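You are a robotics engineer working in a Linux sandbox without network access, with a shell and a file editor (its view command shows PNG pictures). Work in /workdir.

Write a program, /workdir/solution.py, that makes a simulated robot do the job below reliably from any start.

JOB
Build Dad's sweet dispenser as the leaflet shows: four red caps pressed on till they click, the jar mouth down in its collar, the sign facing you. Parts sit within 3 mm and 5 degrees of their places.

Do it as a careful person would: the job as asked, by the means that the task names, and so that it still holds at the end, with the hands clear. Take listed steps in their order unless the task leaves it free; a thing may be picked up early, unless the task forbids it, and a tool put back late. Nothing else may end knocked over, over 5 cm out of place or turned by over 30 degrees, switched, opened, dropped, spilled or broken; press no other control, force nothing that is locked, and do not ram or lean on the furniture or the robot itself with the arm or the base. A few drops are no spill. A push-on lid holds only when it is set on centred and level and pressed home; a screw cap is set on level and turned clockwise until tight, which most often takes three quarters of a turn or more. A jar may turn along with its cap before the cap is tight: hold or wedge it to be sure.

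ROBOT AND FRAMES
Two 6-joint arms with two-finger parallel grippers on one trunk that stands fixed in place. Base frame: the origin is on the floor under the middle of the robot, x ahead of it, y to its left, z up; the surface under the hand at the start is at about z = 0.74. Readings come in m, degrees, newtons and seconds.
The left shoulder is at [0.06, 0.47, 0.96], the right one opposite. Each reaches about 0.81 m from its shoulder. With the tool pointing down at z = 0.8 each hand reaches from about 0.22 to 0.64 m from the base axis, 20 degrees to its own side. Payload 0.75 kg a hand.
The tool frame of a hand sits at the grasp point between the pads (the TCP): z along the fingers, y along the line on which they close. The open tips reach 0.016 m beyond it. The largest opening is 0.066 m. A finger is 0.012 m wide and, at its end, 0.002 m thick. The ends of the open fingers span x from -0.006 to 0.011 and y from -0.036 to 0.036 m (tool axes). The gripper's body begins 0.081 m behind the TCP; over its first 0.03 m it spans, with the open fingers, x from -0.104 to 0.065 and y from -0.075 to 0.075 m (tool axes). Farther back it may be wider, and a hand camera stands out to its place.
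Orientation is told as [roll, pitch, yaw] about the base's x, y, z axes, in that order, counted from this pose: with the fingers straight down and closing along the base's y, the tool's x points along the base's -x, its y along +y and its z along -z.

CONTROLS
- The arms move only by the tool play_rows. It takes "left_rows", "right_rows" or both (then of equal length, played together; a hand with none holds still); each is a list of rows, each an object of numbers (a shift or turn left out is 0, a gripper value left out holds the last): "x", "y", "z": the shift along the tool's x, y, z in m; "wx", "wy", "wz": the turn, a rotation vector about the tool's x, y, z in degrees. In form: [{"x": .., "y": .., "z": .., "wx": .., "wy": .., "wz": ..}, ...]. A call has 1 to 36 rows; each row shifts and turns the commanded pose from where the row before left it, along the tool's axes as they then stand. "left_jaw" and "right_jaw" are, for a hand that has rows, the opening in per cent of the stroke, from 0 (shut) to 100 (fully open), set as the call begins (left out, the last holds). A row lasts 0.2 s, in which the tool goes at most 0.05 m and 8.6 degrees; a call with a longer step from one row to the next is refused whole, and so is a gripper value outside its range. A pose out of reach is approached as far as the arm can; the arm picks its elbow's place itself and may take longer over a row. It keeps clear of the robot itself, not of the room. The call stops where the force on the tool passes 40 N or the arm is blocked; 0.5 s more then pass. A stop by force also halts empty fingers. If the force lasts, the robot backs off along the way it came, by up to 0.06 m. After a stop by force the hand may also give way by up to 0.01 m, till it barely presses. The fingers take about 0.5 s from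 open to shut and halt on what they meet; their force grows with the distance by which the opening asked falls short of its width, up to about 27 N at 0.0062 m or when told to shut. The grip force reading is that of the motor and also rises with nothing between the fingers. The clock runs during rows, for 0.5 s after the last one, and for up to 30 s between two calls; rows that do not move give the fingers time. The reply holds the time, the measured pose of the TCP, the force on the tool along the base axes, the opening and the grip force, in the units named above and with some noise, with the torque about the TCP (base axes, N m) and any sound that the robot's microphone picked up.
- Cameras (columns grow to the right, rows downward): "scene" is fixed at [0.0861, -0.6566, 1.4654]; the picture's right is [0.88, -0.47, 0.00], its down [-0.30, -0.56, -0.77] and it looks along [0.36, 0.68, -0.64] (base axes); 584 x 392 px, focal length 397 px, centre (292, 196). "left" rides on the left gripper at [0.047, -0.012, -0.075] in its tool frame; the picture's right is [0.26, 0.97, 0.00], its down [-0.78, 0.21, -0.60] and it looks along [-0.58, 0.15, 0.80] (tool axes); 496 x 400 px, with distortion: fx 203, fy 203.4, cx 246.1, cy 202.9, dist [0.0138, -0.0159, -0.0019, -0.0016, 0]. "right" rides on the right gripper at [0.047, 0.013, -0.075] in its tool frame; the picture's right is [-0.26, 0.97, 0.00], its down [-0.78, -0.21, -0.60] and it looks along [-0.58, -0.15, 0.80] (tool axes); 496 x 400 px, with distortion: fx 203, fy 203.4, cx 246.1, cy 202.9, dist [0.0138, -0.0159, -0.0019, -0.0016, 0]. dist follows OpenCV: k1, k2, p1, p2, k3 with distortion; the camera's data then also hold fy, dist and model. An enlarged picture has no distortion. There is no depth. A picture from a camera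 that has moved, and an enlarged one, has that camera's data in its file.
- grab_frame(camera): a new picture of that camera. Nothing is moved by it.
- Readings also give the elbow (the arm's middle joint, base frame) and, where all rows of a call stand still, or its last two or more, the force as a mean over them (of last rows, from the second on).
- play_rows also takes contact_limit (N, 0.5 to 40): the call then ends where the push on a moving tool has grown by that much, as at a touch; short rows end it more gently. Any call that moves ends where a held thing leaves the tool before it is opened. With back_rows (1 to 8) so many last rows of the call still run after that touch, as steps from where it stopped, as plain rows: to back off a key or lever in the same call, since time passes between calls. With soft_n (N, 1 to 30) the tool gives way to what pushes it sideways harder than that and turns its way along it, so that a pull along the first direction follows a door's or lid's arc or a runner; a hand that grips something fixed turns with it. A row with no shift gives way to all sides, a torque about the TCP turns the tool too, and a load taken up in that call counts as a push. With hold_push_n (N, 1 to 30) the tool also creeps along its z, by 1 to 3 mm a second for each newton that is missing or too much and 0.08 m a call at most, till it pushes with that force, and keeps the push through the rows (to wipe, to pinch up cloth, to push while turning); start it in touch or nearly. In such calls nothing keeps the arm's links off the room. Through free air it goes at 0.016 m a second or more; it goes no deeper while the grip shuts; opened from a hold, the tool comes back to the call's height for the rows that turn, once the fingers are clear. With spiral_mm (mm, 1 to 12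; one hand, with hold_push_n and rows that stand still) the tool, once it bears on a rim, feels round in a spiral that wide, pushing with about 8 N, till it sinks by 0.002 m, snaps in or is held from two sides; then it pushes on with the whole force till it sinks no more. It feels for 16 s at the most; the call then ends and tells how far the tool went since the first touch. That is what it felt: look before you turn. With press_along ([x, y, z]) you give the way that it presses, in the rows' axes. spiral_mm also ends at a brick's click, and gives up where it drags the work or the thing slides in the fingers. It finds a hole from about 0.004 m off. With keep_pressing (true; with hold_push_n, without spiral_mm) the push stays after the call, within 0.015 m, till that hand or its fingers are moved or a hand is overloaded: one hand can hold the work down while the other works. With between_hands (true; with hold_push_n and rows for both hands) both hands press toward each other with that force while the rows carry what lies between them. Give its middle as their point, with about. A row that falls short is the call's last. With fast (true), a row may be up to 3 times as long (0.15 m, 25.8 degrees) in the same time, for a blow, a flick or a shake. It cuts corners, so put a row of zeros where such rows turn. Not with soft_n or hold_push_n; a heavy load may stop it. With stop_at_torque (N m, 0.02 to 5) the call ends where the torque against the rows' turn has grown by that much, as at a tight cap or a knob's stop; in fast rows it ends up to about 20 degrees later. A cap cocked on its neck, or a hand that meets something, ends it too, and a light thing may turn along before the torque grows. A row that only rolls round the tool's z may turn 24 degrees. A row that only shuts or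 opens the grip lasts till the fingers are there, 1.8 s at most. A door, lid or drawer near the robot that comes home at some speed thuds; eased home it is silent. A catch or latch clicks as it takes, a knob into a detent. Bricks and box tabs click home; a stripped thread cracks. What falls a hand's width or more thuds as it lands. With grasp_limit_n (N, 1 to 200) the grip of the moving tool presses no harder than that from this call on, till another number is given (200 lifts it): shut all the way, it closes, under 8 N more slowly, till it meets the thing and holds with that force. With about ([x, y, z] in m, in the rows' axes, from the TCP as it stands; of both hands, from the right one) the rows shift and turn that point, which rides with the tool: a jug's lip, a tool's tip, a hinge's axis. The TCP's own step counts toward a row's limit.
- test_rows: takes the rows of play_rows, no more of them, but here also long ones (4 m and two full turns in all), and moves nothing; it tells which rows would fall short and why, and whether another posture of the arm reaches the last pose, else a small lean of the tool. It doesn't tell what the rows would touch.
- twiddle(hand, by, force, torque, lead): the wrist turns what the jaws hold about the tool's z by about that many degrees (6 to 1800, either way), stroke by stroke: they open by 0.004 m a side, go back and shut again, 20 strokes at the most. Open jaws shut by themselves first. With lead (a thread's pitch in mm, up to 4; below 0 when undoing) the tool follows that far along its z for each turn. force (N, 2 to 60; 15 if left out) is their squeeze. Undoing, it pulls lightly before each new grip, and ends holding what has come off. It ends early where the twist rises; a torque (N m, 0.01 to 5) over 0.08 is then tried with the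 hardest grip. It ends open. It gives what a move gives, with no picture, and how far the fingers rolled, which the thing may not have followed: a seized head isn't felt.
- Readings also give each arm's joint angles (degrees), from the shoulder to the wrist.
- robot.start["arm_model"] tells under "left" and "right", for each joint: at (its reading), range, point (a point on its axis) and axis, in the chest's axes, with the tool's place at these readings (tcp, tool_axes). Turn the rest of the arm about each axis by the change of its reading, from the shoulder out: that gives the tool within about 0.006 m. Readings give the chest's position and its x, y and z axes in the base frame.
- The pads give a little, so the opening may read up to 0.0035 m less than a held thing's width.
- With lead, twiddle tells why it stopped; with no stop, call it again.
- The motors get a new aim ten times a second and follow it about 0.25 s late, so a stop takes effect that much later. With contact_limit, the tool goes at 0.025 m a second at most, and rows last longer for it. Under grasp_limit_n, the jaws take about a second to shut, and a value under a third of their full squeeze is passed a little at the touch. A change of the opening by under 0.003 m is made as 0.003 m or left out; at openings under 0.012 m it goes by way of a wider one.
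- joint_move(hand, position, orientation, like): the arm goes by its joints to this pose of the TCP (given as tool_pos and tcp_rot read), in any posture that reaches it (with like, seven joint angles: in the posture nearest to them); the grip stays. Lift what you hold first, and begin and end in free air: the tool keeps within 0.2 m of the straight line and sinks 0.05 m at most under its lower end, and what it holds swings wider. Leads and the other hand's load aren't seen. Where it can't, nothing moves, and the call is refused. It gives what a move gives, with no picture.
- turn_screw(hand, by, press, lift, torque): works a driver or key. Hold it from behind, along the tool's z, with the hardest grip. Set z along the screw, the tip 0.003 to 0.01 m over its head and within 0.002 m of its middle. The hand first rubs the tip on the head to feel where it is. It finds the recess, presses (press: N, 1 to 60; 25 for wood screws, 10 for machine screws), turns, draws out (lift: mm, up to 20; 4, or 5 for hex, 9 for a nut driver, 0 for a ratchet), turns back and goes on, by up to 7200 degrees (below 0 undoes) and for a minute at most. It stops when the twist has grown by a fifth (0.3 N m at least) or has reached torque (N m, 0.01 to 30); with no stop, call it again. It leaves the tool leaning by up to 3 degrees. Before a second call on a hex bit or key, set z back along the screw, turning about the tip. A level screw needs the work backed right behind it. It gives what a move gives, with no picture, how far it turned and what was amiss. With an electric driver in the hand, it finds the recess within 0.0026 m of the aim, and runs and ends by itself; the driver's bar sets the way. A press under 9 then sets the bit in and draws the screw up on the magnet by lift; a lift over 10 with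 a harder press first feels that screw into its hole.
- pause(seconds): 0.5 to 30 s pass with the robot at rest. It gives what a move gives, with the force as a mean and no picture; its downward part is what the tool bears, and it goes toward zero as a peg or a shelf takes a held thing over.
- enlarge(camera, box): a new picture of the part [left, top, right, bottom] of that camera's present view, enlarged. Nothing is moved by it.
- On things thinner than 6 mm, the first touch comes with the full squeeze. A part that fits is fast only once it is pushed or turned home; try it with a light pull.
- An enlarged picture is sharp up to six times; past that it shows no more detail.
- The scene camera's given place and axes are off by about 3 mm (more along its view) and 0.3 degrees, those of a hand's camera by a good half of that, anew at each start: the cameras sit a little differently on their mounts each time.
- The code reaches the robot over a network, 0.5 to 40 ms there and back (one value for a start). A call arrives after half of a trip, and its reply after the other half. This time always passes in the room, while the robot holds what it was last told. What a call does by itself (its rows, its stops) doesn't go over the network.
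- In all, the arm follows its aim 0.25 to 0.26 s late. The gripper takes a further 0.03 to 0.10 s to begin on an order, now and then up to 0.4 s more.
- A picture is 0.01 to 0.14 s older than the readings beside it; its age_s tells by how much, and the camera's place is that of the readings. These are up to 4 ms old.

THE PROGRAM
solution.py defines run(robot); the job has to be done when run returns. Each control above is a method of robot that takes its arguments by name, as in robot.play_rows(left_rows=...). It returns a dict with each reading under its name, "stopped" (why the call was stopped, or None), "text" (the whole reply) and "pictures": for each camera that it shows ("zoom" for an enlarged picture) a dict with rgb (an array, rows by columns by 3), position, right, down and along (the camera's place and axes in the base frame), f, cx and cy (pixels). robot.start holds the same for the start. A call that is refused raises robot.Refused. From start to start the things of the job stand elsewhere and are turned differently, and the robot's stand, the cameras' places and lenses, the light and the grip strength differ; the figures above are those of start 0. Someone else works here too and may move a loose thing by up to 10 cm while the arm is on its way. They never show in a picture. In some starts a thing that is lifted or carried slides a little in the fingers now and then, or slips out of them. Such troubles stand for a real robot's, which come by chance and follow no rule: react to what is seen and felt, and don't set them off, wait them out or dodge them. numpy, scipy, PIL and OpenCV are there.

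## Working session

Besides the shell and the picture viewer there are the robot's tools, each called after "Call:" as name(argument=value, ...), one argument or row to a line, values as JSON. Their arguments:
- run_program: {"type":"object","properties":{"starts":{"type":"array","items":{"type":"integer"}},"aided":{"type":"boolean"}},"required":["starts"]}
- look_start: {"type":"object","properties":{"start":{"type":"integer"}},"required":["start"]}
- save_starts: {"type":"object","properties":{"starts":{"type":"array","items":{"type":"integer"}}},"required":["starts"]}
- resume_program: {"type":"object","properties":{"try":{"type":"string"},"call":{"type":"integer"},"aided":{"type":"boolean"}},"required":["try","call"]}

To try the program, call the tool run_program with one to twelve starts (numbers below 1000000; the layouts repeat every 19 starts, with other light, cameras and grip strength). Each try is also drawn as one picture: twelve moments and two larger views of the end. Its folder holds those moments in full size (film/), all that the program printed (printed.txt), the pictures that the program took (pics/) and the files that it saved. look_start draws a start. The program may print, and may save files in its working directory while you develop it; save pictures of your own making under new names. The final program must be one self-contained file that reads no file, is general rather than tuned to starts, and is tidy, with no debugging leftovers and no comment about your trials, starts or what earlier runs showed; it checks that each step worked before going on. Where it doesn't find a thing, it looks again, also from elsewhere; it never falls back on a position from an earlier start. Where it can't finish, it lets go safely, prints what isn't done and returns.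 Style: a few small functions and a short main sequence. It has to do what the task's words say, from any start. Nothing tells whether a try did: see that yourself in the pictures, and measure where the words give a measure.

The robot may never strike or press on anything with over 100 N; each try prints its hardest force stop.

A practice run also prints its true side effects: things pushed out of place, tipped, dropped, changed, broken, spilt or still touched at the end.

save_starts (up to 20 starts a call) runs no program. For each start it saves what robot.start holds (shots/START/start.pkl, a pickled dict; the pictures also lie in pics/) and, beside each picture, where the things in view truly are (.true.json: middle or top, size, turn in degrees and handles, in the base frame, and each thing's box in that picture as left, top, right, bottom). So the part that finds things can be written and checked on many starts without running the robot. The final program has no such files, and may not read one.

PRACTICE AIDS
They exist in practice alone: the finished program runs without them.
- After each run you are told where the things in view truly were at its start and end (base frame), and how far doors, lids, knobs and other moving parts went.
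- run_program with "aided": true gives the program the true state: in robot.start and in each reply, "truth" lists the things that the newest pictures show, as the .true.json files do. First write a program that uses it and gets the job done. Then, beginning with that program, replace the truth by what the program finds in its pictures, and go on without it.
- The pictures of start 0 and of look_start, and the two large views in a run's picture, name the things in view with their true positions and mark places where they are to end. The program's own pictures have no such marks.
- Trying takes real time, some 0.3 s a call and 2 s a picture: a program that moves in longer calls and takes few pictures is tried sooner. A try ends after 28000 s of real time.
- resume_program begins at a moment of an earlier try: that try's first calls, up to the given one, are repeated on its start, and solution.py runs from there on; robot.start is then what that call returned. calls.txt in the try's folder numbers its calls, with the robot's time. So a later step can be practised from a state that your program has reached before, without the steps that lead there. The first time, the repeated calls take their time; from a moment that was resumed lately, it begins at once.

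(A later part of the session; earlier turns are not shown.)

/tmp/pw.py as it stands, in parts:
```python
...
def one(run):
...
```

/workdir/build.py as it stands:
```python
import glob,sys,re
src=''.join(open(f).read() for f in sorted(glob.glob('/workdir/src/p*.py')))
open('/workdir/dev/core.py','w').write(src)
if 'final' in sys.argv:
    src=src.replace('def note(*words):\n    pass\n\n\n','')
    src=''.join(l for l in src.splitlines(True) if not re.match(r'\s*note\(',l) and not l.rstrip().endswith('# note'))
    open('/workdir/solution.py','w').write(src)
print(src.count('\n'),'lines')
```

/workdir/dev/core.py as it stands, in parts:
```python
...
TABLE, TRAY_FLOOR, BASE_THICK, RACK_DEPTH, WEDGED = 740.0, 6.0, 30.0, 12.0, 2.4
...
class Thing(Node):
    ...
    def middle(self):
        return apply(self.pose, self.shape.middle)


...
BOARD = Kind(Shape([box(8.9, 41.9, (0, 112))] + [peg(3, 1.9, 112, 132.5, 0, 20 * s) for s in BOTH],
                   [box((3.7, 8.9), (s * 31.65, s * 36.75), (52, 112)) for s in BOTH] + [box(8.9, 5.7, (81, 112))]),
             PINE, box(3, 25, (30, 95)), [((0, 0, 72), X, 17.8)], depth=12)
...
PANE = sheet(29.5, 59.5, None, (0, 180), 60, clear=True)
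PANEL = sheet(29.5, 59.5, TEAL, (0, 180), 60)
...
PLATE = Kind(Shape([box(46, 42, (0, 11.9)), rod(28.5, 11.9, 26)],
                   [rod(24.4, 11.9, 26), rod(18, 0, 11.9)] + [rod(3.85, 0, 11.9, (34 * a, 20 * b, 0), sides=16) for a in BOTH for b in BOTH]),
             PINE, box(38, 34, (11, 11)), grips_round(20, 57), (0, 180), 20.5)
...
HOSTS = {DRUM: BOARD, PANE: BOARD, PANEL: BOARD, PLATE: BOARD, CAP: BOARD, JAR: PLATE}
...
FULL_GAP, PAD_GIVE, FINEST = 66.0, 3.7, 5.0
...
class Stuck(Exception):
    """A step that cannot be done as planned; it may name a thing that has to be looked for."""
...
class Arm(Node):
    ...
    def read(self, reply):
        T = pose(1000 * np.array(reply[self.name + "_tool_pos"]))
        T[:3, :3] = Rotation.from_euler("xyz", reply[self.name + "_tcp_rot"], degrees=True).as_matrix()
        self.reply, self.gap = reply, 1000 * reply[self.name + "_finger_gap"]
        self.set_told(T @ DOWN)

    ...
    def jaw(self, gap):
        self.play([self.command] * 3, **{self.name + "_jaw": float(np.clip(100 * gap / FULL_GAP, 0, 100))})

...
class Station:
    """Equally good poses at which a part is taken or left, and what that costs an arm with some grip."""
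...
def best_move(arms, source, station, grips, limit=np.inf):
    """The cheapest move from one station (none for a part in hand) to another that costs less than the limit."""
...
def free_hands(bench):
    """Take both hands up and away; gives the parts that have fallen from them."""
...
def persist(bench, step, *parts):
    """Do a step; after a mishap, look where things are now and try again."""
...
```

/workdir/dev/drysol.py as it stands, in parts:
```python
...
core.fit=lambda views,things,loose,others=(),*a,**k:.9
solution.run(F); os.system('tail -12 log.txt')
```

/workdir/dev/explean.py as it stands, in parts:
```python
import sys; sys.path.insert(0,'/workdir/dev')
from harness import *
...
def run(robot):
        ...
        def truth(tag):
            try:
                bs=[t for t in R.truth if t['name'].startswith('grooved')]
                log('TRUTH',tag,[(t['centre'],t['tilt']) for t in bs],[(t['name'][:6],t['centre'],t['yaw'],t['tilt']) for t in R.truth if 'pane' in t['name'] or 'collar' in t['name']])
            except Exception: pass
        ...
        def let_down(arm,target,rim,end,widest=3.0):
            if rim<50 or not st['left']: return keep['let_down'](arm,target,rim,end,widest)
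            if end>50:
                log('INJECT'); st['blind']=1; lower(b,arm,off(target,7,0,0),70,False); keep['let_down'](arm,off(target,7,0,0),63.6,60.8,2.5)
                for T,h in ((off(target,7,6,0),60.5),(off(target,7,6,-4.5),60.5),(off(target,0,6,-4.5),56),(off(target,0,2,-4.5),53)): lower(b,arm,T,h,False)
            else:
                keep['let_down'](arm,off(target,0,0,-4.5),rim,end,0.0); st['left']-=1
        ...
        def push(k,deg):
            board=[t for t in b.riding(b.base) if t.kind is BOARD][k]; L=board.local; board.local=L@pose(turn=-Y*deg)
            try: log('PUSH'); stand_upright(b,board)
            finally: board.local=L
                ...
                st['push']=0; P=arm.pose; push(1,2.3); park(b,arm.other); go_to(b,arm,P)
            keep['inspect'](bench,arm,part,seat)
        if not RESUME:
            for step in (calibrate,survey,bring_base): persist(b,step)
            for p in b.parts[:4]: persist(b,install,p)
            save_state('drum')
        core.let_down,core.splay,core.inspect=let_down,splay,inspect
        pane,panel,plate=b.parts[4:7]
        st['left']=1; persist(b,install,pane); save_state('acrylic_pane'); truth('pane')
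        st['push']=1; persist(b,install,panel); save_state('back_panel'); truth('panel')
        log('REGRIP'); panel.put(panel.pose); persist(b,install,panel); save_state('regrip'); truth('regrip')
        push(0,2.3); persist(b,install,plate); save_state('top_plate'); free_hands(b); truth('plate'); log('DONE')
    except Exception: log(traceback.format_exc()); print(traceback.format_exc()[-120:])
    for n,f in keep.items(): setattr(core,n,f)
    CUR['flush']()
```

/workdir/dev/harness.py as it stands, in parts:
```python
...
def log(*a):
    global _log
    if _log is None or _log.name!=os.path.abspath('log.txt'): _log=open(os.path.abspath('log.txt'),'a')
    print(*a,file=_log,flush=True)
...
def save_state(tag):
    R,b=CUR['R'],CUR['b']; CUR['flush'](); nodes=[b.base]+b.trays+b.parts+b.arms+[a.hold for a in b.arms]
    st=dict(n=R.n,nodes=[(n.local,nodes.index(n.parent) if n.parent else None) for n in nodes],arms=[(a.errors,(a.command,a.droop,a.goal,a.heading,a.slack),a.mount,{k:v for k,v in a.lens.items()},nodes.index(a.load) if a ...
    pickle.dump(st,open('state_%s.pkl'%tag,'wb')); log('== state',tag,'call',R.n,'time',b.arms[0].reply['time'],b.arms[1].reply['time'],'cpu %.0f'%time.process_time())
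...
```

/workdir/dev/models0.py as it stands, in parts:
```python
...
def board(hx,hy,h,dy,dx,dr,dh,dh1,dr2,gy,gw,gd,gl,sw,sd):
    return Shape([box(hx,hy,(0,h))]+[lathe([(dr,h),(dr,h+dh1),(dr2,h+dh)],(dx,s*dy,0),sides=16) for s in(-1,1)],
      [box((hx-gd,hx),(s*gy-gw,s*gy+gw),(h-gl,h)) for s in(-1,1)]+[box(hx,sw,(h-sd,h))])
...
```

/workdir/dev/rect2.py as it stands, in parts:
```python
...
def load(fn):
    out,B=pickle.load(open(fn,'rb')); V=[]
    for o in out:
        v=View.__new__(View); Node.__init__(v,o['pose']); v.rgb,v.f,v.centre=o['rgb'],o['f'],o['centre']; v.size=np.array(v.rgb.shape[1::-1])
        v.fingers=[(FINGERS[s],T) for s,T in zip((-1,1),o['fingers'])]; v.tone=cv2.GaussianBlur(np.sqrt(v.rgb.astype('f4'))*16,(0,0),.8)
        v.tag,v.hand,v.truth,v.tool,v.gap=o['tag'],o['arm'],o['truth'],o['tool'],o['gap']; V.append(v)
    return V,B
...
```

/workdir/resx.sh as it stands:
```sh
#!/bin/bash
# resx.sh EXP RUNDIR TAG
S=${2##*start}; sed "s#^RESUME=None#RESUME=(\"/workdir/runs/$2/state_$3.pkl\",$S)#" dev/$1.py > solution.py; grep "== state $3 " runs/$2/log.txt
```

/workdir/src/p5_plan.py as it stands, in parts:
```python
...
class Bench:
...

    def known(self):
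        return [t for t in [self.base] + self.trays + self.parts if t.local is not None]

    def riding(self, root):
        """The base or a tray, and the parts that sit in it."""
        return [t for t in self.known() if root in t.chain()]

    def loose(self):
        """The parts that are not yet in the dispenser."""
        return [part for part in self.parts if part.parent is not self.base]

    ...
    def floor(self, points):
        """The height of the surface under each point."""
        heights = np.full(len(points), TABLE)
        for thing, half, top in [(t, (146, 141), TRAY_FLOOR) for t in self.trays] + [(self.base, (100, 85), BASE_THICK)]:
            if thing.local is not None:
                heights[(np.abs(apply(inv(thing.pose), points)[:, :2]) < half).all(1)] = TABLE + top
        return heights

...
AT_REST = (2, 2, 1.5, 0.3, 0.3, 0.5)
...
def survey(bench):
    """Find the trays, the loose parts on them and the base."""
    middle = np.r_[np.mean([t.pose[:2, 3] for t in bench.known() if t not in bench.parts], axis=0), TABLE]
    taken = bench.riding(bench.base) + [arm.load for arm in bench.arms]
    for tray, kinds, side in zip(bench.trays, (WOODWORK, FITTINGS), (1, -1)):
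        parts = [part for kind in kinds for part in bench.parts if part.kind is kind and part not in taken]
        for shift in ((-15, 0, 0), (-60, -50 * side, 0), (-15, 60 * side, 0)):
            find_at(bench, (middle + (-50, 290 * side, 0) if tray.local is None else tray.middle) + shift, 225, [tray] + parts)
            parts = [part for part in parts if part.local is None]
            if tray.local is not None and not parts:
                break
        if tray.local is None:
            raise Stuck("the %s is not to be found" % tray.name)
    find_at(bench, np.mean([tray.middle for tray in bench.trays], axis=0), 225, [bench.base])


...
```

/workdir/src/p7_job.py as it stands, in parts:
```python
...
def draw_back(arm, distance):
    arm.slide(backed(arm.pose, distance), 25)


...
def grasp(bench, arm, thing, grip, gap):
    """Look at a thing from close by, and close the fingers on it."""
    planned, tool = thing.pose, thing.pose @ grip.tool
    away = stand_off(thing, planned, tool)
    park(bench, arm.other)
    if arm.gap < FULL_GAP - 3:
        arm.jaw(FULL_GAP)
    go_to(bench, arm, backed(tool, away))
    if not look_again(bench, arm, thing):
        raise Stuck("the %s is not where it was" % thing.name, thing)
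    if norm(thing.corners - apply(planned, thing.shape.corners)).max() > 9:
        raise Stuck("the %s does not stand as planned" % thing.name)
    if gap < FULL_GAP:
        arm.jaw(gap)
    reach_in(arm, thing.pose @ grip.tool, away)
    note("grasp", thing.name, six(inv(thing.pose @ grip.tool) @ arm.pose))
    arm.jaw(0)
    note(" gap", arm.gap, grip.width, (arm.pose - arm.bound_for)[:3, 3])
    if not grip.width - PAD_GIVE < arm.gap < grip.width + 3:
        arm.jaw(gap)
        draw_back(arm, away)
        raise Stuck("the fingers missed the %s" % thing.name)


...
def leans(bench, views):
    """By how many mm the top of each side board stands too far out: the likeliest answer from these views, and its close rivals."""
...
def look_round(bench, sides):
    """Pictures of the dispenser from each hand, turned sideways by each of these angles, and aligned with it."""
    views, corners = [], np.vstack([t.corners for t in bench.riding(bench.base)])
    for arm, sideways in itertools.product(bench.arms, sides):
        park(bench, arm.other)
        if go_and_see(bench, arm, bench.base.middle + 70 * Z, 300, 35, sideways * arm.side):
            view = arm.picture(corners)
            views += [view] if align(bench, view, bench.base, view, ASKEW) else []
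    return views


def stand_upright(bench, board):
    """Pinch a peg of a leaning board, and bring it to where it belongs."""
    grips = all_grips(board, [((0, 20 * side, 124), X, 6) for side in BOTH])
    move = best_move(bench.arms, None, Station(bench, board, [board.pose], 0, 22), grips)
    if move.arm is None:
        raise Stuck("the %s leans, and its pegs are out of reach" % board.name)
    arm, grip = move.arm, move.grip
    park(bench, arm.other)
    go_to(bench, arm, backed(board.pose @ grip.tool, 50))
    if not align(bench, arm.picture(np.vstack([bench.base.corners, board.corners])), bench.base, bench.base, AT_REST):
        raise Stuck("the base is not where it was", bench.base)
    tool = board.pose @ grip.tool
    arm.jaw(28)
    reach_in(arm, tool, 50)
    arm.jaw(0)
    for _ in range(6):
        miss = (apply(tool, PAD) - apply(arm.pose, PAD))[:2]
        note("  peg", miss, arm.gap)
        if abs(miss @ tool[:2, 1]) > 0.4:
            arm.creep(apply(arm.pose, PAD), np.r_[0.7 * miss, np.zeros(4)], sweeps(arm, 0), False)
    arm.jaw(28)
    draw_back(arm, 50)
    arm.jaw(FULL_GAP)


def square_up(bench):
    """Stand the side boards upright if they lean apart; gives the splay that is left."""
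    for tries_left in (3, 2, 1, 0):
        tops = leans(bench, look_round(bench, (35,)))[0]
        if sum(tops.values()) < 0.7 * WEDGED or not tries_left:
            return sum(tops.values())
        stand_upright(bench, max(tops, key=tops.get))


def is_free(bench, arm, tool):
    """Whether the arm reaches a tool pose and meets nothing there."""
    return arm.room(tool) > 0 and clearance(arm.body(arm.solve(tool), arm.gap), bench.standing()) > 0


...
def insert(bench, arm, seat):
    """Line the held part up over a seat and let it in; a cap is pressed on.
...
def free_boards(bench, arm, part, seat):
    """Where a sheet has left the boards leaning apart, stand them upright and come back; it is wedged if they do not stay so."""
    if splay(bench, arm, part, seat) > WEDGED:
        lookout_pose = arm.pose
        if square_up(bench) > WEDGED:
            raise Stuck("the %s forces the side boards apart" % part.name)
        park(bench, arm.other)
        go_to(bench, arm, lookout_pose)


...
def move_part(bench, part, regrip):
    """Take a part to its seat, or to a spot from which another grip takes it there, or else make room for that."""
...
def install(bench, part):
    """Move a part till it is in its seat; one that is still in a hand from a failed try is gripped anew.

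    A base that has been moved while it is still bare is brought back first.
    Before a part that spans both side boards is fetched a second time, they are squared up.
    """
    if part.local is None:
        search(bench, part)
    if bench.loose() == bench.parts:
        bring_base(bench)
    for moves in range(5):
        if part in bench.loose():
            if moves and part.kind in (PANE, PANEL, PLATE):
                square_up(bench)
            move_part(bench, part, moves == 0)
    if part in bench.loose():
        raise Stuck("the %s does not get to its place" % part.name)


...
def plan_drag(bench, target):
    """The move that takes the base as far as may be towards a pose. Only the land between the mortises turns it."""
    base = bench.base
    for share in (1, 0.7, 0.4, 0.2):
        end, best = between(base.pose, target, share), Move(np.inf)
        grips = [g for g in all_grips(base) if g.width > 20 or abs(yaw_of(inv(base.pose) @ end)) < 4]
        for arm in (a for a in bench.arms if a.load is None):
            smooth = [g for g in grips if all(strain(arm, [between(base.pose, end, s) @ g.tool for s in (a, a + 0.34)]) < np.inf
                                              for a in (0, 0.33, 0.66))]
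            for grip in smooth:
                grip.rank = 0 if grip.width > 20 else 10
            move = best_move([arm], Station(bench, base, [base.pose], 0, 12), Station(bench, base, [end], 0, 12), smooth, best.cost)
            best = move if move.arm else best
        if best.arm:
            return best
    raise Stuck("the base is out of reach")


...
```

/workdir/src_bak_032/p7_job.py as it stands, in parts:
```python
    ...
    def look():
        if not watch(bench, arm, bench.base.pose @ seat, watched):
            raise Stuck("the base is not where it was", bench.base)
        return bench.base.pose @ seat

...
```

```bash
cd /workdir; cp -r src src_bak_070; python3 - <<'E'
import sys; sys.path.insert(0,'/workdir/dev'); from ed import sub
sub('p5_plan.py','''    taken = bench.riding(bench.base) + [arm.load for arm in bench.arms]
''','''    on_base = [t for t in bench.known() if bench.floor(t.middle[None])[0] == TABLE + BASE_THICK]
    taken = bench.riding(bench.base) + on_base + [arm.load for arm in bench.arms]
''')
sub('p7_job.py','''        raise Stuck("the %s does not stand as planned" % thing.name)
''','''        del thing.grips_tried[-1:]
        raise Stuck("the %s does not stand as planned" % thing.name)
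''')
sub('p7_job.py','''    """Pictures of the dispenser from each hand, turned sideways by each of these angles, and aligned with it."""
    views, corners = [], np.vstack([t.corners for t in bench.riding(bench.base)])
    for arm, sideways in itertools.product(bench.arms, sides):
''','''    """Pictures of the dispenser from each free hand, turned sideways by each of these angles, and aligned with it."""
    views, corners = [], np.vstack([t.corners for t in bench.riding(bench.base)])
    for arm, sideways in itertools.product(bench.free_arms(), sides):
''')
sub('p5_plan.py','''    def known(self):
''','''    def free_arms(self):
        return [arm for arm in self.arms if arm.load is None]

    def known(self):
''')
sub('p7_job.py','''for arm in (a for a in bench.arms if a.load is None):''','''for arm in bench.free_arms():''')
sub('p7_job.py','''    """Pinch a peg of a leaning board, and bring it to where it belongs."""
''','''    """Pinch a peg of a leaning board, and bring it to where it belongs; False if no free hand finds one."""
''')
sub('p7_job.py','''    move = best_move(bench.arms, None, Station(bench, board, [board.pose], 0, 22), grips)
    if move.arm is None:
        raise Stuck("the %s leans, and its pegs are out of reach" % board.name)
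''','''    move = best_move(bench.free_arms(), None, Station(bench, board, [board.pose], 0, 22), grips)
    if move.arm is None:
        return False
''')
sub('p7_job.py','''bench.base, bench.base, AT_REST):
        raise Stuck("the base is not where it was", bench.base)
    tool = board''','''bench.base, bench.base, AT_REST):
        return False
    tool = board''')
sub('p7_job.py','''    draw_back(arm, 50)
    arm.jaw(FULL_GAP)


def square_up(bench):
    """Stand the side boards upright if they lean apart; gives the splay that is left."""
    for tries_left in (3, 2, 1, 0):
        tops = leans(bench, look_round(bench, (35,)))[0]
        if sum(tops.values()) < 0.7 * WEDGED or not tries_left:
            return sum(tops.values())
        stand_upright(bench, max(tops, key=tops.get))
''','''    draw_back(arm, 50)
    arm.jaw(FULL_GAP)
    return True


def square_up(bench):
    """Stand the side boards upright if they lean apart; gives their splay at each look."""
    splays = []
    while True:
        views = look_round(bench, (35, 0)[:3 - len(bench.free_arms())])
        if not views:
            raise Stuck("the base is not where it was", bench.base)
        tops = leans(bench, views)[0]
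        splays.append(sum(tops.values()))
        if splays[-1] < 0.7 * WEDGED or len(splays) > 3 or not stand_upright(bench, max(tops, key=tops.get)):
            return splays
''')
sub('p7_job.py','''        if square_up(bench) > WEDGED:''','''        if square_up(bench)[-1] > WEDGED:''')
sub('p7_job.py','''    Before a part that spans both side boards is fetched a second time, they are squared up.
''','''    Where leaning side boards may have kept a part out, they are squared up instead, and its grip is kept.
''')
sub('p7_job.py','''    for moves in range(5):
        if part in bench.loose():
            if moves and part.kind in (PANE, PANEL, PLATE):
                square_up(bench)
            move_part(bench, part, moves == 0)
''','''    regrip = any(arm.load is part for arm in bench.arms)
    if regrip and HOSTS.get(part.kind) is BOARD:
        splays = square_up(bench)
        regrip = splays[-1] > splays[0] - 1
    for moves in range(5):
        if part in bench.loose():
            move_part(bench, part, regrip and moves == 0)
''')
E
grep -n "^HOSTS" src/*.py; sed -n '/^def clearance/,/^def solve_errors/p' src/p5_plan.py
```

```text
src/p2_kit.py:117:HOSTS = {DRUM: BOARD, PANE: BOARD, PANEL: BOARD, PLATE: BOARD, CAP: BOARD, JAR: PLATE}
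def clearance(moving, standing, enough=30.0):
    """The least distance between two lists of (shape, pose), and of the first from the table."""
    least = min([enough] + [apply(A, a.corners)[:, 2].min() - TABLE for a, A in moving])
    for (a, A), (b, B) in itertools.product(moving, standing):
        if least > 0 and norm(apply(A, a.middle) - apply(B, b.middle)) - a.radius - b.radius < least:
            T = inv(A) @ B
            for one, points in ((a, apply(T, b.points)), (b, apply(inv(T), a.points))):
                points = points[norm(points - one.middle) < one.radius + least]
                least = min(least, one.distance(points).min()) if len(points) else least
    return least


def swept(arm, joints):
    """The arm's body at these joint angles, and its load both as it is held and as it would hang after sliding down."""
    load = [(arm.load.shape, raised(arm.tool_at(joints) @ arm.carried, -sag)) for sag in {0.0, arm.sag} if arm.load]
    return arm.body(joints, arm.gap) + load


def path_is_clear(arm, path, standing, margin):
    for a, b in zip(path, path[1:]):
        count = int(np.abs(b - a) @ [10, 10, 8, 4, 4, 2] / 30) + 1
        if any(clearance(swept(arm, a + (b - a) * k / count), standing, margin) < margin for k in range(1, count + 1)):
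            return False
    return True


def obstacles(bench, arm):
    return bench.standing() + swept(arm.other, arm.other.joints)


def way_out(bench, arm, T):
    """The pose, on a straight line from a tight place, at which the arm and its load have room."""
    standing = obstacles(bench, arm)
    sides = [pose(turn=Z * yaw)[:3, :3] @ unit(Z + 0.5 * X) for yaw in range(0, 360, 45)]
    best = (clearance(swept(arm, arm.solve(T)), standing, ROOMY), T)
    ways, least = [Z, -T[:3, 2]] + sides, 0.8 * best[0] - 0.3
    if best[0] < 0.5:
        ways, least = ways[:1 if arm.load else 2], -np.inf
    ways = [(0.0, way) for way in ways]
    for distance in range(8, 150, 8):
        if best[0] >= ROOMY:
            break
        poses = [(total, way, pose(distance * way) @ T) for total, way in ways]
        tried = [(clearance(swept(arm, arm.solve(P)), standing, ROOMY), total, way, P) for total, way, P in poses if arm.room(P) > 1]
        tried = sorted((t for t in tried if t[0] > least), key=lambda t: -t[0] - t[1])[:3]
        ways = [(total + room, way) for room, total, way, _ in tried]
        best = max([best] + [(room, P) for room, _, _, P in tried], key=lambda b: b[0])
    return best[1]


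def travel(bench, arm, T):
    """Go to a roomy tool pose by the lowest way that keeps clear of everything, if need be drawn back at both ends."""
    ends, standing = [way_out(bench, arm, arm.pose), T], obstacles(bench, arm)
    start, end = [arm.solve(E) for E in ends]
    margin = max(min(clearance(swept(arm, q), standing, ROOMY) for q in (start, end)) - 2, 2)
    for needed, back, height in itertools.product((margin, margin / 2), (0, 60, 120), (0, 30, 60, 100, 150, 200, 260)):
        outer = [backed(E, back) for E in ends]
        level = min(E[2, 3] for E in outer) + height
        vias = outer[:bool(back)] + [raised(E, level - E[2, 3]) for E in outer if level > E[2, 3]] + outer[1:1 + bool(back)]
        path = [start] + [np.clip(arm.solve(via), JOINT_LOW, JOINT_HIGH) for via in vias] + [end]
        if path_is_clear(arm, path, standing, needed):
            return arm.follow(path, 25 if arm.load else 40)
    if not arm.load or not arm.sag:
        raise Stuck("no clear way for the %s arm" % arm.name)
    arm.sag = 0.0
    travel(bench, arm, T)


def go_to(bench, arm, T):
    """Go to a tool pose, the last stretch in a straight line if it is a tight place."""
    outside = way_out(bench, arm, T)
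    travel(bench, arm, outside)
    if outside is not T:
        arm.slide(T)


def park(bench, arm):
    T = flat(270, 430 * arm.side, 1120) @ DOWN
    if norm(arm.pose[:3, 3] - T[:3, 3]) > 30:
        travel(bench, arm, T)


def lookout(arm, point, distance, lean, sideways, roll):
    """The tool pose whose camera sees a point past the fingers, leaning towards the shoulder and sideways."""
    away = point - arm.shoulder[:3, 3]
    T = flat(*point, np.degrees(np.arctan2(away[1], away[0]))) @ pose(turn=(sideways, -lean, 0)) @ DOWN
    return T @ pose((0, 0, -distance), Z * roll) @ pose(turn=Y * 16) @ pose(-arm.eye[:3, 3])


def go_and_see(bench, arm, point, distance, lean=15, sideways=0, roll=0):
    """Go to the lookout with the least added lean that the arm reaches; False if there is none."""
    for more in range(0, 45, 5):
        T = lookout(arm, np.asarray(point, float), distance, lean + more, sideways, roll)
        if arm.room(T) > 6 and clearance(arm.body(arm.solve(T), arm.gap), bench.standing()) > 25:
            travel(bench, arm, T)
            return True
    return False


# ------------------------------------------------------------------------------------ calibration

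CALIBRATION_VIEWS = [(20, 0, 0), (10, 20, 70), (40, -10, 80), (15, -25, 10), (35, -20, -70), (5, 5, -85), (35, 25, -10)]


def solve_errors(bench, sightings):
```

```bash
cd /workdir; python3 - <<'E'
import sys; sys.path.insert(0,'/workdir/dev'); from ed import sub
sub('p7_job.py','if regrip and HOSTS.get(part.kind) is BOARD:','if regrip and part.kind in (PANE, PANEL, PLATE):')
s=open('dev/explean.py').read()
s=s.replace("log('INJECT'); st['blind']=1;","log('INJECT'); st['left']=0;")
a=s.index("        st['left']=1; persist"); z=s.index("    except Exception: log(trace")
s=s[:a]+"""        st['left']=1; persist(b,install,pane); save_state('acrylic_pane'); truth('pane')
        push(R.n%2,2.6); persist(b,install,panel); save_state('back_panel'); free_hands(b); truth('panel'); log('DONE')
"""+s[z:]
open('dev/explean2.py','w').write(s)
d=open('dev/drysol.py').read().replace("solution.run(F)","""seq=[0,0,0,0,5,5,5,5,5,0]+[0]*50
def leans(bench,views):
    print('leans',len(views),[a.load and a.load.name for a in bench.arms]); bs=[t for t in bench.riding(bench.base) if t.kind is BOARD]; k=len(seq)%2; return [{bs[k]:seq.pop(0),bs[1-k]:0}]
core.leans=leans; su=core.stand_upright
def su2(b,t): r=su(b,t); print('stand',t.name,r); return r
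core.stand_upright=su2
solution.run(F)""")
open('dev/drylean.py','w').write(d)
E
python3 build.py && for s in 166 162 169; do ./resx.sh explean2 059_start$s drum && python3 dev/drylean.py | grep -v "^#\|TRUTH" | tr '\n' '|'; echo; done
```

```text
2110 lines
== state drum call 314 time 622.4 527.5 cpu 52
== state back_panel call 548 time 0.0 0.0 cpu 8|DONE|leans 2 [None, 'acrylic pane']|leans 2 [None, 'acrylic pane']|leans 2 [None, None]|leans 2 [None, 'back panel']|leans 2 [None, 'back panel']|leans 2 [None, 'back panel']|Mishap: the back panel does not go in|leans 2 [None, 'back panel']|stand right side board True|leans 2 [None, 'back panel']|stand left side board True|leans 2 [None, 'back panel']|stand right side board True|leans 2 [None, 'back panel']|leans 2 [None, 'back panel']|leans 2 [None, 'back panel']|leans 2 [None, None]|
== state drum call 341 time 744.0 604.1 cpu 52
== state back_panel call 572 time 0.0 0.0 cpu 8|DONE|leans 2 [None, 'acrylic pane']|leans 2 [None, 'acrylic pane']|leans 2 [None, None]|leans 2 [None, 'back panel']|leans 2 [None, 'back panel']|leans 2 [None, 'back panel']|Mishap: the back panel does not go in|leans 2 [None, 'back panel']|stand right side board True|leans 2 [None, 'back panel']|stand left side board True|leans 2 [None, 'back panel']|stand right side board True|leans 2 [None, 'back panel']|leans 2 [None, 'back panel']|leans 2 [None, 'back panel']|leans 2 [None, None]|
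== state drum call 421 time 759.7 869.1 cpu 80
== state back_panel call 728 time 0.0 0.0 cpu 11|DONE|leans 2 [None, 'acrylic pane']|leans 2 [None, 'acrylic pane']|leans 2 [None, None]|leans 2 [None, 'back panel']|leans 2 [None, 'back panel']|leans 2 [None, 'back panel']|Mishap: the back panel does not go in|leans 2 [None, 'back panel']|stand right side board False|leans 2 [None, 'back panel']|leans 2 [None, 'back panel']|Mishap: the back panel does not go in|leans 2 [None, 'back panel']|leans 2 [None, 'back panel']|leans 2 [None, 'back panel']|leans 2 [None, None]|
```

```bash
cd /workdir; python3 - <<'E'
import sys; sys.path.insert(0,'/workdir/dev'); from ed import sub
sub('p7_job.py','''    if regrip and part.kind in (PANE, PANEL, PLATE):
        splays = square_up(bench)
        regrip = splays[-1] > splays[0] - 1
    for moves in range(5):
        if part in bench.loose():
''','''    for moves in range(5):
        if part in bench.loose():
            if regrip and moves < 2 and part.kind in (PANE, PANEL, PLATE):
                splays = square_up(bench)
                regrip = splays[-1] > splays[0] - 1
''')
E
python3 build.py && ./resx.sh explean2 059_start169 drum && python3 dev/drylean.py | grep -v "^#\|TRUTH\|^leans" | tr '\n' '|'; cp dev/explean2.py solution.py
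```

```text
2110 lines
== state drum call 421 time 759.7 869.1 cpu 80
== state back_panel call 689 time 0.0 0.0 cpu 10|DONE|Mishap: the back panel does not go in|stand right side board False|stand left side board True|stand right side board True|
```

Call:
run_program(
  starts=[183,163,165,166,167],
  aided=true,
)

```text
start 183: the program ran to its end; ended at 1063 s after 538 calls; force stops 0; side effects: none; picture: runs/071_start183/film.png
truly, at the start (base frame, m): oak dispenser base middle [0.514, 0.015, 0.759], turned -94.0 degrees; sweet chute middle [0.495, 0.225, 0.765], turned -90.0 degrees; grooved side board middle [0.495, 0.34, 0.816], turned -90.0 degrees; grooved side board middle [0.495, 0.41, 0.816], turned -90.0 degrees; dosing drum middle [0.349, 0.257, 0.773], turned -90.0 degrees; dispenser panel middle [0.524, -0.275, 0.78], turned -89.0 degrees; acrylic pane middle [0.526, -0.367, 0.78], turned -89.0 degrees; collared top plate middle [0.335, -0.23, 0.759], turned 86.0 degrees; upturned glass jar middle [0.304, -0.333, 0.793], turned -69.0 degrees; sweet dish middle [0.35, 0.405, 0.755], turned -90.0 degrees; chalkboard sign middle [0.523, -0.183, 0.773], turned -89.0 degrees; dowel cap middle [0.452, -0.169, 0.754], turned -89.0 degrees; dowel cap middle [0.44, -0.285, 0.754], turned -62.0 degrees; dowel cap middle [0.453, -0.229, 0.754], turned -89.0 degrees; dowel cap middle [0.387, -0.306, 0.754], turned -75.0 degrees; fittings tray middle [0.419, -0.277, 0.751], turned -89.0 degrees
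truly, at the end (base frame, m): oak dispenser base middle [0.363, 0.017, 0.759], turned -89.0 degrees; sweet chute middle [0.388, 0.017, 0.789], turned -89.0 degrees; grooved side board middle [0.388, 0.051, 0.824], turned -89.0 degrees; grooved side board middle [0.389, -0.017, 0.824], turned 90.0 degrees; dosing drum middle [0.389, 0.011, 0.844], turned -89.0 degrees; dispenser panel middle [0.422, 0.018, 0.84], turned -90.0 degrees; acrylic pane middle [0.355, 0.017, 0.84], turned 90.0 degrees; collared top plate middle [0.336, -0.23, 0.759], turned 86.0 degrees; upturned glass jar middle [0.304, -0.333, 0.793], turned -69.0 degrees; sweet dish middle [0.35, 0.405, 0.755], turned -90.0 degrees; chalkboard sign middle [0.523, -0.183, 0.773], turned -89.0 degrees; dowel cap middle [0.453, -0.169, 0.754], turned -89.0 degrees; dowel cap middle [0.44, -0.285, 0.754], turned -62.0 degrees; dowel cap middle [0.454, -0.229, 0.754], turned -89.0 degrees; dowel cap middle [0.387, -0.306, 0.754], turned -75.0 degrees; woodwork tray middle [0.425, 0.31, 0.759], turned -90.0 degrees
Mishap: the back panel does not go in

start 163: the program ran to its end; ended at 955 s after 513 calls; force stops 0; side effects: none; picture: runs/071_start163/film.png
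truly, at the start (base frame, m): oak dispenser base middle [0.458, -0.021, 0.759], turned 79.0 degrees; sweet chute middle [0.496, 0.178, 0.765], turned -89.0 degrees; grooved side board middle [0.494, 0.293, 0.816], turned -89.0 degrees; grooved side board middle [0.493, 0.363, 0.816], turned -89.0 degrees; dosing drum middle [0.35, 0.209, 0.773], turned -89.0 degrees; dispenser panel middle [0.53, -0.32, 0.78], turned -90.0 degrees; acrylic pane middle [0.53, -0.412, 0.78], turned -90.0 degrees; collared top plate middle [0.35, -0.24, 0.759], turned -90.0 degrees; upturned glass jar middle [0.343, -0.339, 0.793], turned -40.0 degrees; sweet dish middle [0.366, 0.368, 0.755], turned -70.0 degrees; chalkboard sign middle [0.53, -0.228, 0.773], turned -90.0 degrees; dowel cap middle [0.46, -0.212, 0.754], turned -90.0 degrees; dowel cap middle [0.413, -0.379, 0.754], turned 141.0 degrees; dowel cap middle [0.46, -0.272, 0.754], turned -90.0 degrees; dowel cap middle [0.459, -0.371, 0.754], turned -73.0 degrees; fittings tray middle [0.425, -0.32, 0.751], turned -90.0 degrees
truly, at the end (base frame, m): oak dispenser base middle [0.364, -0.005, 0.759], turned -90.0 degrees; sweet chute middle [0.388, -0.004, 0.789], turned -90.0 degrees; grooved side board middle [0.389, 0.029, 0.824], turned -90.0 degrees; grooved side board middle [0.388, -0.039, 0.824], turned 90.0 degrees; dosing drum middle [0.388, -0.011, 0.844], turned -90.0 degrees; dispenser panel middle [0.423, -0.005, 0.84], turned -90.0 degrees; acrylic pane middle [0.355, -0.004, 0.84], turned 90.0 degrees; collared top plate middle [0.351, -0.24, 0.759], turned -90.0 degrees; upturned glass jar middle [0.344, -0.339, 0.793], turned -40.0 degrees; sweet dish middle [0.366, 0.368, 0.755], turned -70.0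 degrees; chalkboard sign middle [0.531, -0.228, 0.773], turned -90.0 degrees; dowel cap middle [0.461, -0.212, 0.754], turned -90.0 degrees; dowel cap middle [0.414, -0.379, 0.754], turned 141.0 degrees; dowel cap middle [0.461, -0.272, 0.754], turned -90.0 degrees; dowel cap middle [0.46, -0.371, 0.754], turned -73.0 degrees; fittings tray middle [0.426, -0.32, 0.751], turned -90.0 degrees

start 165: the program ran to its end; ended at 1054 s after 492 calls; force stops 0; side effects: none; picture: runs/071_start165/film.png
truly, at the start (base frame, m): oak dispenser base middle [0.519, 0.018, 0.759], turned -76.0 degrees; sweet chute middle [0.546, 0.23, 0.765], turned -90.0 degrees; grooved side board middle [0.546, 0.345, 0.816], turned -90.0 degrees; grooved side board middle [0.545, 0.415, 0.816], turned -90.0 degrees; dosing drum middle [0.4, 0.262, 0.773], turned -90.0 degrees; dispenser panel middle [0.58, -0.27, 0.78], turned -90.0 degrees; acrylic pane middle [0.58, -0.362, 0.78], turned -90.0 degrees; collared top plate middle [0.425, -0.217, 0.759], turned -136.0 degrees; upturned glass jar middle [0.358, -0.377, 0.793], turned -109.0 degrees; sweet dish middle [0.434, 0.393, 0.755], turned 18.0 degrees; chalkboard sign middle [0.58, -0.178, 0.773], turned -90.0 degrees; dowel cap middle [0.51, -0.162, 0.754], turned -90.0 degrees; dowel cap middle [0.435, -0.367, 0.754], turned 148.0 degrees; dowel cap middle [0.51, -0.222, 0.754], turned -90.0 degrees; dowel cap middle [0.478, -0.338, 0.754], turned -23.0 degrees; fittings tray middle [0.475, -0.27, 0.751], turned -90.0 degrees
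truly, at the end (base frame, m): oak dispenser base middle [0.369, 0.014, 0.759], turned -89.0 degrees; sweet chute middle [0.395, 0.014, 0.789], turned -89.0 degrees; grooved side board middle [0.394, -0.02, 0.824], turned 91.0 degrees; grooved side board middle [0.393, 0.048, 0.824], turned -89.0 degrees; dosing drum middle [0.394, 0.008, 0.844], turned -89.0 degrees; dispenser panel middle [0.427, 0.014, 0.84], turned -89.0 degrees; acrylic pane middle [0.359, 0.014, 0.84], turned -89.0 degrees; collared top plate middle [0.425, -0.217, 0.759], turned -136.0 degrees; upturned glass jar middle [0.358, -0.377, 0.793], turned -109.0 degrees; sweet dish middle [0.434, 0.393, 0.755], turned 18.0 degrees; chalkboard sign middle [0.58, -0.178, 0.773], turned -90.0 degrees; dowel cap middle [0.51, -0.162, 0.754], turned -90.0 degrees; dowel cap middle [0.435, -0.367, 0.754], turned 148.0 degrees; dowel cap middle [0.51, -0.222, 0.754], turned -90.0 degrees; dowel cap middle [0.478, -0.338, 0.754], turned -23.0 degrees; woodwork tray middle [0.476, 0.315, 0.759], turned -90.0 degrees

start 166: the program ran to its end; ended at 964 s after 500 calls; force stops 0; side effects: none; picture: runs/071_start166/film.png
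truly, at the start (base frame, m): oak dispenser base middle [0.414, -0.008, 0.759], turned -171.0 degrees; sweet chute middle [0.447, 0.175, 0.765], turned -89.0 degrees; grooved side board middle [0.446, 0.29, 0.816], turned -89.0 degrees; grooved side board middle [0.446, 0.36, 0.816], turned -89.0 degrees; dosing drum middle [0.301, 0.206, 0.773], turned -89.0 degrees; dispenser panel middle [0.48, -0.32, 0.78], turned -90.0 degrees; acrylic pane middle [0.48, -0.412, 0.78], turned -90.0 degrees; collared top plate middle [0.3, -0.24, 0.759], turned -90.0 degrees; upturned glass jar middle [0.314, -0.44, 0.793], turned 1.0 degrees; sweet dish middle [0.288, 0.329, 0.755], turned 9.0 degrees; chalkboard sign middle [0.48, -0.228, 0.773], turned -90.0 degrees; dowel cap middle [0.41, -0.212, 0.754], turned -90.0 degrees; dowel cap middle [0.376, -0.392, 0.754], turned -114.0 degrees; dowel cap middle [0.41, -0.272, 0.754], turned -90.0 degrees; dowel cap middle [0.372, -0.329, 0.754], turned 36.0 degrees; fittings tray middle [0.375, -0.32, 0.751], turned -90.0 degrees
truly, at the end (base frame, m): oak dispenser base middle [0.352, -0.001, 0.759], turned -90.0 degrees; sweet chute middle [0.378, -0.001, 0.789], turned -89.0 degrees; grooved side board middle [0.377, 0.033, 0.824], turned -89.0 degrees; grooved side board middle [0.378, -0.035, 0.824], turned 90.0 degrees; dosing drum middle [0.378, -0.007, 0.844], turned -90.0 degrees; dispenser panel middle [0.411, -0.002, 0.84], turned 91.0 degrees; acrylic pane middle [0.344, -0.001, 0.84], turned 90.0 degrees; collared top plate middle [0.3, -0.24, 0.759], turned -90.0 degrees; upturned glass jar middle [0.314, -0.44, 0.793], turned 1.0 degrees; sweet dish middle [0.288, 0.329, 0.755], turned 9.0 degrees; chalkboard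 sign middle [0.48, -0.228, 0.773], turned -90.0 degrees; dowel cap middle [0.41, -0.212, 0.754], turned -90.0 degrees; dowel cap middle [0.376, -0.392, 0.754], turned -113.0 degrees; dowel cap middle [0.41, -0.272, 0.754], turned -90.0 degrees; dowel cap middle [0.372, -0.329, 0.754], turned 36.0 degrees; fittings tray middle [0.375, -0.32, 0.751], turned -90.0 degrees
Mishap: the acrylic pane does not go in

start 167: the program ran to its end; ended at 1100 s after 556 calls; force stops 0; side effects: none; picture: runs/071_start167/film.png
truly, at the start (base frame, m): oak dispenser base middle [0.516, 0.011, 0.759], turned 15.0 degrees; sweet chute middle [0.545, 0.225, 0.765], turned -90.0 degrees; grooved side board middle [0.545, 0.34, 0.816], turned -90.0 degrees; grooved side board middle [0.545, 0.41, 0.816], turned -90.0 degrees; dosing drum middle [0.399, 0.257, 0.773], turned -90.0 degrees; dispenser panel middle [0.577, -0.282, 0.78], turned -94.0 degrees; acrylic pane middle [0.57, -0.374, 0.78], turned -94.0 degrees; collared top plate middle [0.403, -0.19, 0.759], turned -94.0 degrees; upturned glass jar middle [0.397, -0.275, 0.793], turned -4.0 degrees; sweet dish middle [0.419, 0.377, 0.755], turned -20.0 degrees; chalkboard sign middle [0.583, -0.19, 0.773], turned -94.0 degrees; dowel cap middle [0.514, -0.169, 0.754], turned -94.0 degrees; dowel cap middle [0.462, -0.299, 0.754], turned -12.0 degrees; dowel cap middle [0.51, -0.229, 0.754], turned -94.0 degrees; dowel cap middle [0.506, -0.289, 0.754], turned -94.0 degrees; fittings tray middle [0.472, -0.275, 0.751], turned -94.0 degrees
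truly, at the end (base frame, m): oak dispenser base middle [0.367, 0.013, 0.759], turned -93.0 degrees; sweet chute middle [0.392, 0.012, 0.789], turned -93.0 degrees; grooved side board middle [0.393, 0.045, 0.824], turned -93.0 degrees; grooved side board middle [0.389, -0.022, 0.824], turned 87.0 degrees; dosing drum middle [0.39, 0.005, 0.844], turned -93.0 degrees; dispenser panel middle [0.425, 0.009, 0.84], turned -94.0 degrees; acrylic pane middle [0.358, 0.013, 0.84], turned -93.0 degrees; collared top plate middle [0.403, -0.19, 0.759], turned -94.0 degrees; upturned glass jar middle [0.397, -0.275, 0.793], turned -4.0 degrees; sweet dish middle [0.419, 0.377, 0.755], turned -20.0 degrees; chalkboard sign middle [0.583, -0.19, 0.773], turned -94.0 degrees; dowel cap middle [0.515, -0.169, 0.754], turned -94.0 degrees; dowel cap middle [0.463, -0.299, 0.754], turned -12.0 degrees; dowel cap middle [0.511, -0.229, 0.754], turned -94.0 degrees; dowel cap middle [0.506, -0.289, 0.754], turned -94.0 degrees; woodwork tray middle [0.475, 0.31, 0.759], turned -90.0 degrees
```

```bash
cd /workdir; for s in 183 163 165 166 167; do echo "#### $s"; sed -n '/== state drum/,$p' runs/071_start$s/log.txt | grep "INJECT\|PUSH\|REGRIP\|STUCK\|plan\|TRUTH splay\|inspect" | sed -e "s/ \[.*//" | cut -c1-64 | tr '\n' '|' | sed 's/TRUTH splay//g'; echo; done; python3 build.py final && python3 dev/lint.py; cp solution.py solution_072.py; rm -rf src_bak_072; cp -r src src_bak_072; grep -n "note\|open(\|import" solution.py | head
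```

```text
#### 183
#271 plan acrylic pane right True 2.0|INJECT| 0.4| 1.7| 2.5| -0.2| 0.1| 0.6| 0.6|#392 inspect acrylic pane|PUSH|#405 plan back panel right True 4.3| 0.1| 3.0| 4.0|#459 STUCK the back panel does not go in|#485 plan back panel right True 2.5| 0.3| 1.0| 0.2|#530 inspect back panel|
#### 163
#334 plan acrylic pane right True 1.5|INJECT| 0.4| 0.3| 0.4| -0.1| 0.2|#434 inspect acrylic pane|PUSH|#452 plan back panel right True 3.6| 0.2| -0.1| 0.2|#505 inspect back panel|
#### 165
#310 plan acrylic pane right True 2.3|INJECT| 4.4| -0.3| -0.9| -0.8| -0.4| -0.1|#415 inspect acrylic pane|PUSH|#427 plan back panel right True 4.8| 1.7| -0.1| -0.1|#484 inspect back panel|
#### 166
#305 plan acrylic pane right True 1.4|INJECT| 4.1| 3.7|#353 STUCK the acrylic pane does not go in|#380 plan acrylic pane right True 0.8| -0.2| 0.2| 0.0|#422 inspect acrylic pane|PUSH|#439 plan back panel right True 3.5| 0.2| 0.3| 0.4|#492 inspect back panel|
#### 167
#347 plan acrylic pane right True 2.2|INJECT| 0.3| 0.3| -0.6| 1.0| -0.1|#449 inspect acrylic pane|PUSH|#463 plan back panel right True 4.1| -0.0| -0.1| -0.5| 0.0|#548 inspect back panel|
2083 lines
198 functions, longest [(33, 'insert'), (28, 'drag'), (27, 'plan_move'), (26, 'fit'), (24, 'post_watcher')] max width 143
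6:import itertools
7:import re
9:import cv2
10:import numpy as np
11:from scipy.optimize import least_squares
12:from scipy.spatial import ConvexHull
13:from scipy.spatial.transform import Rotation
```

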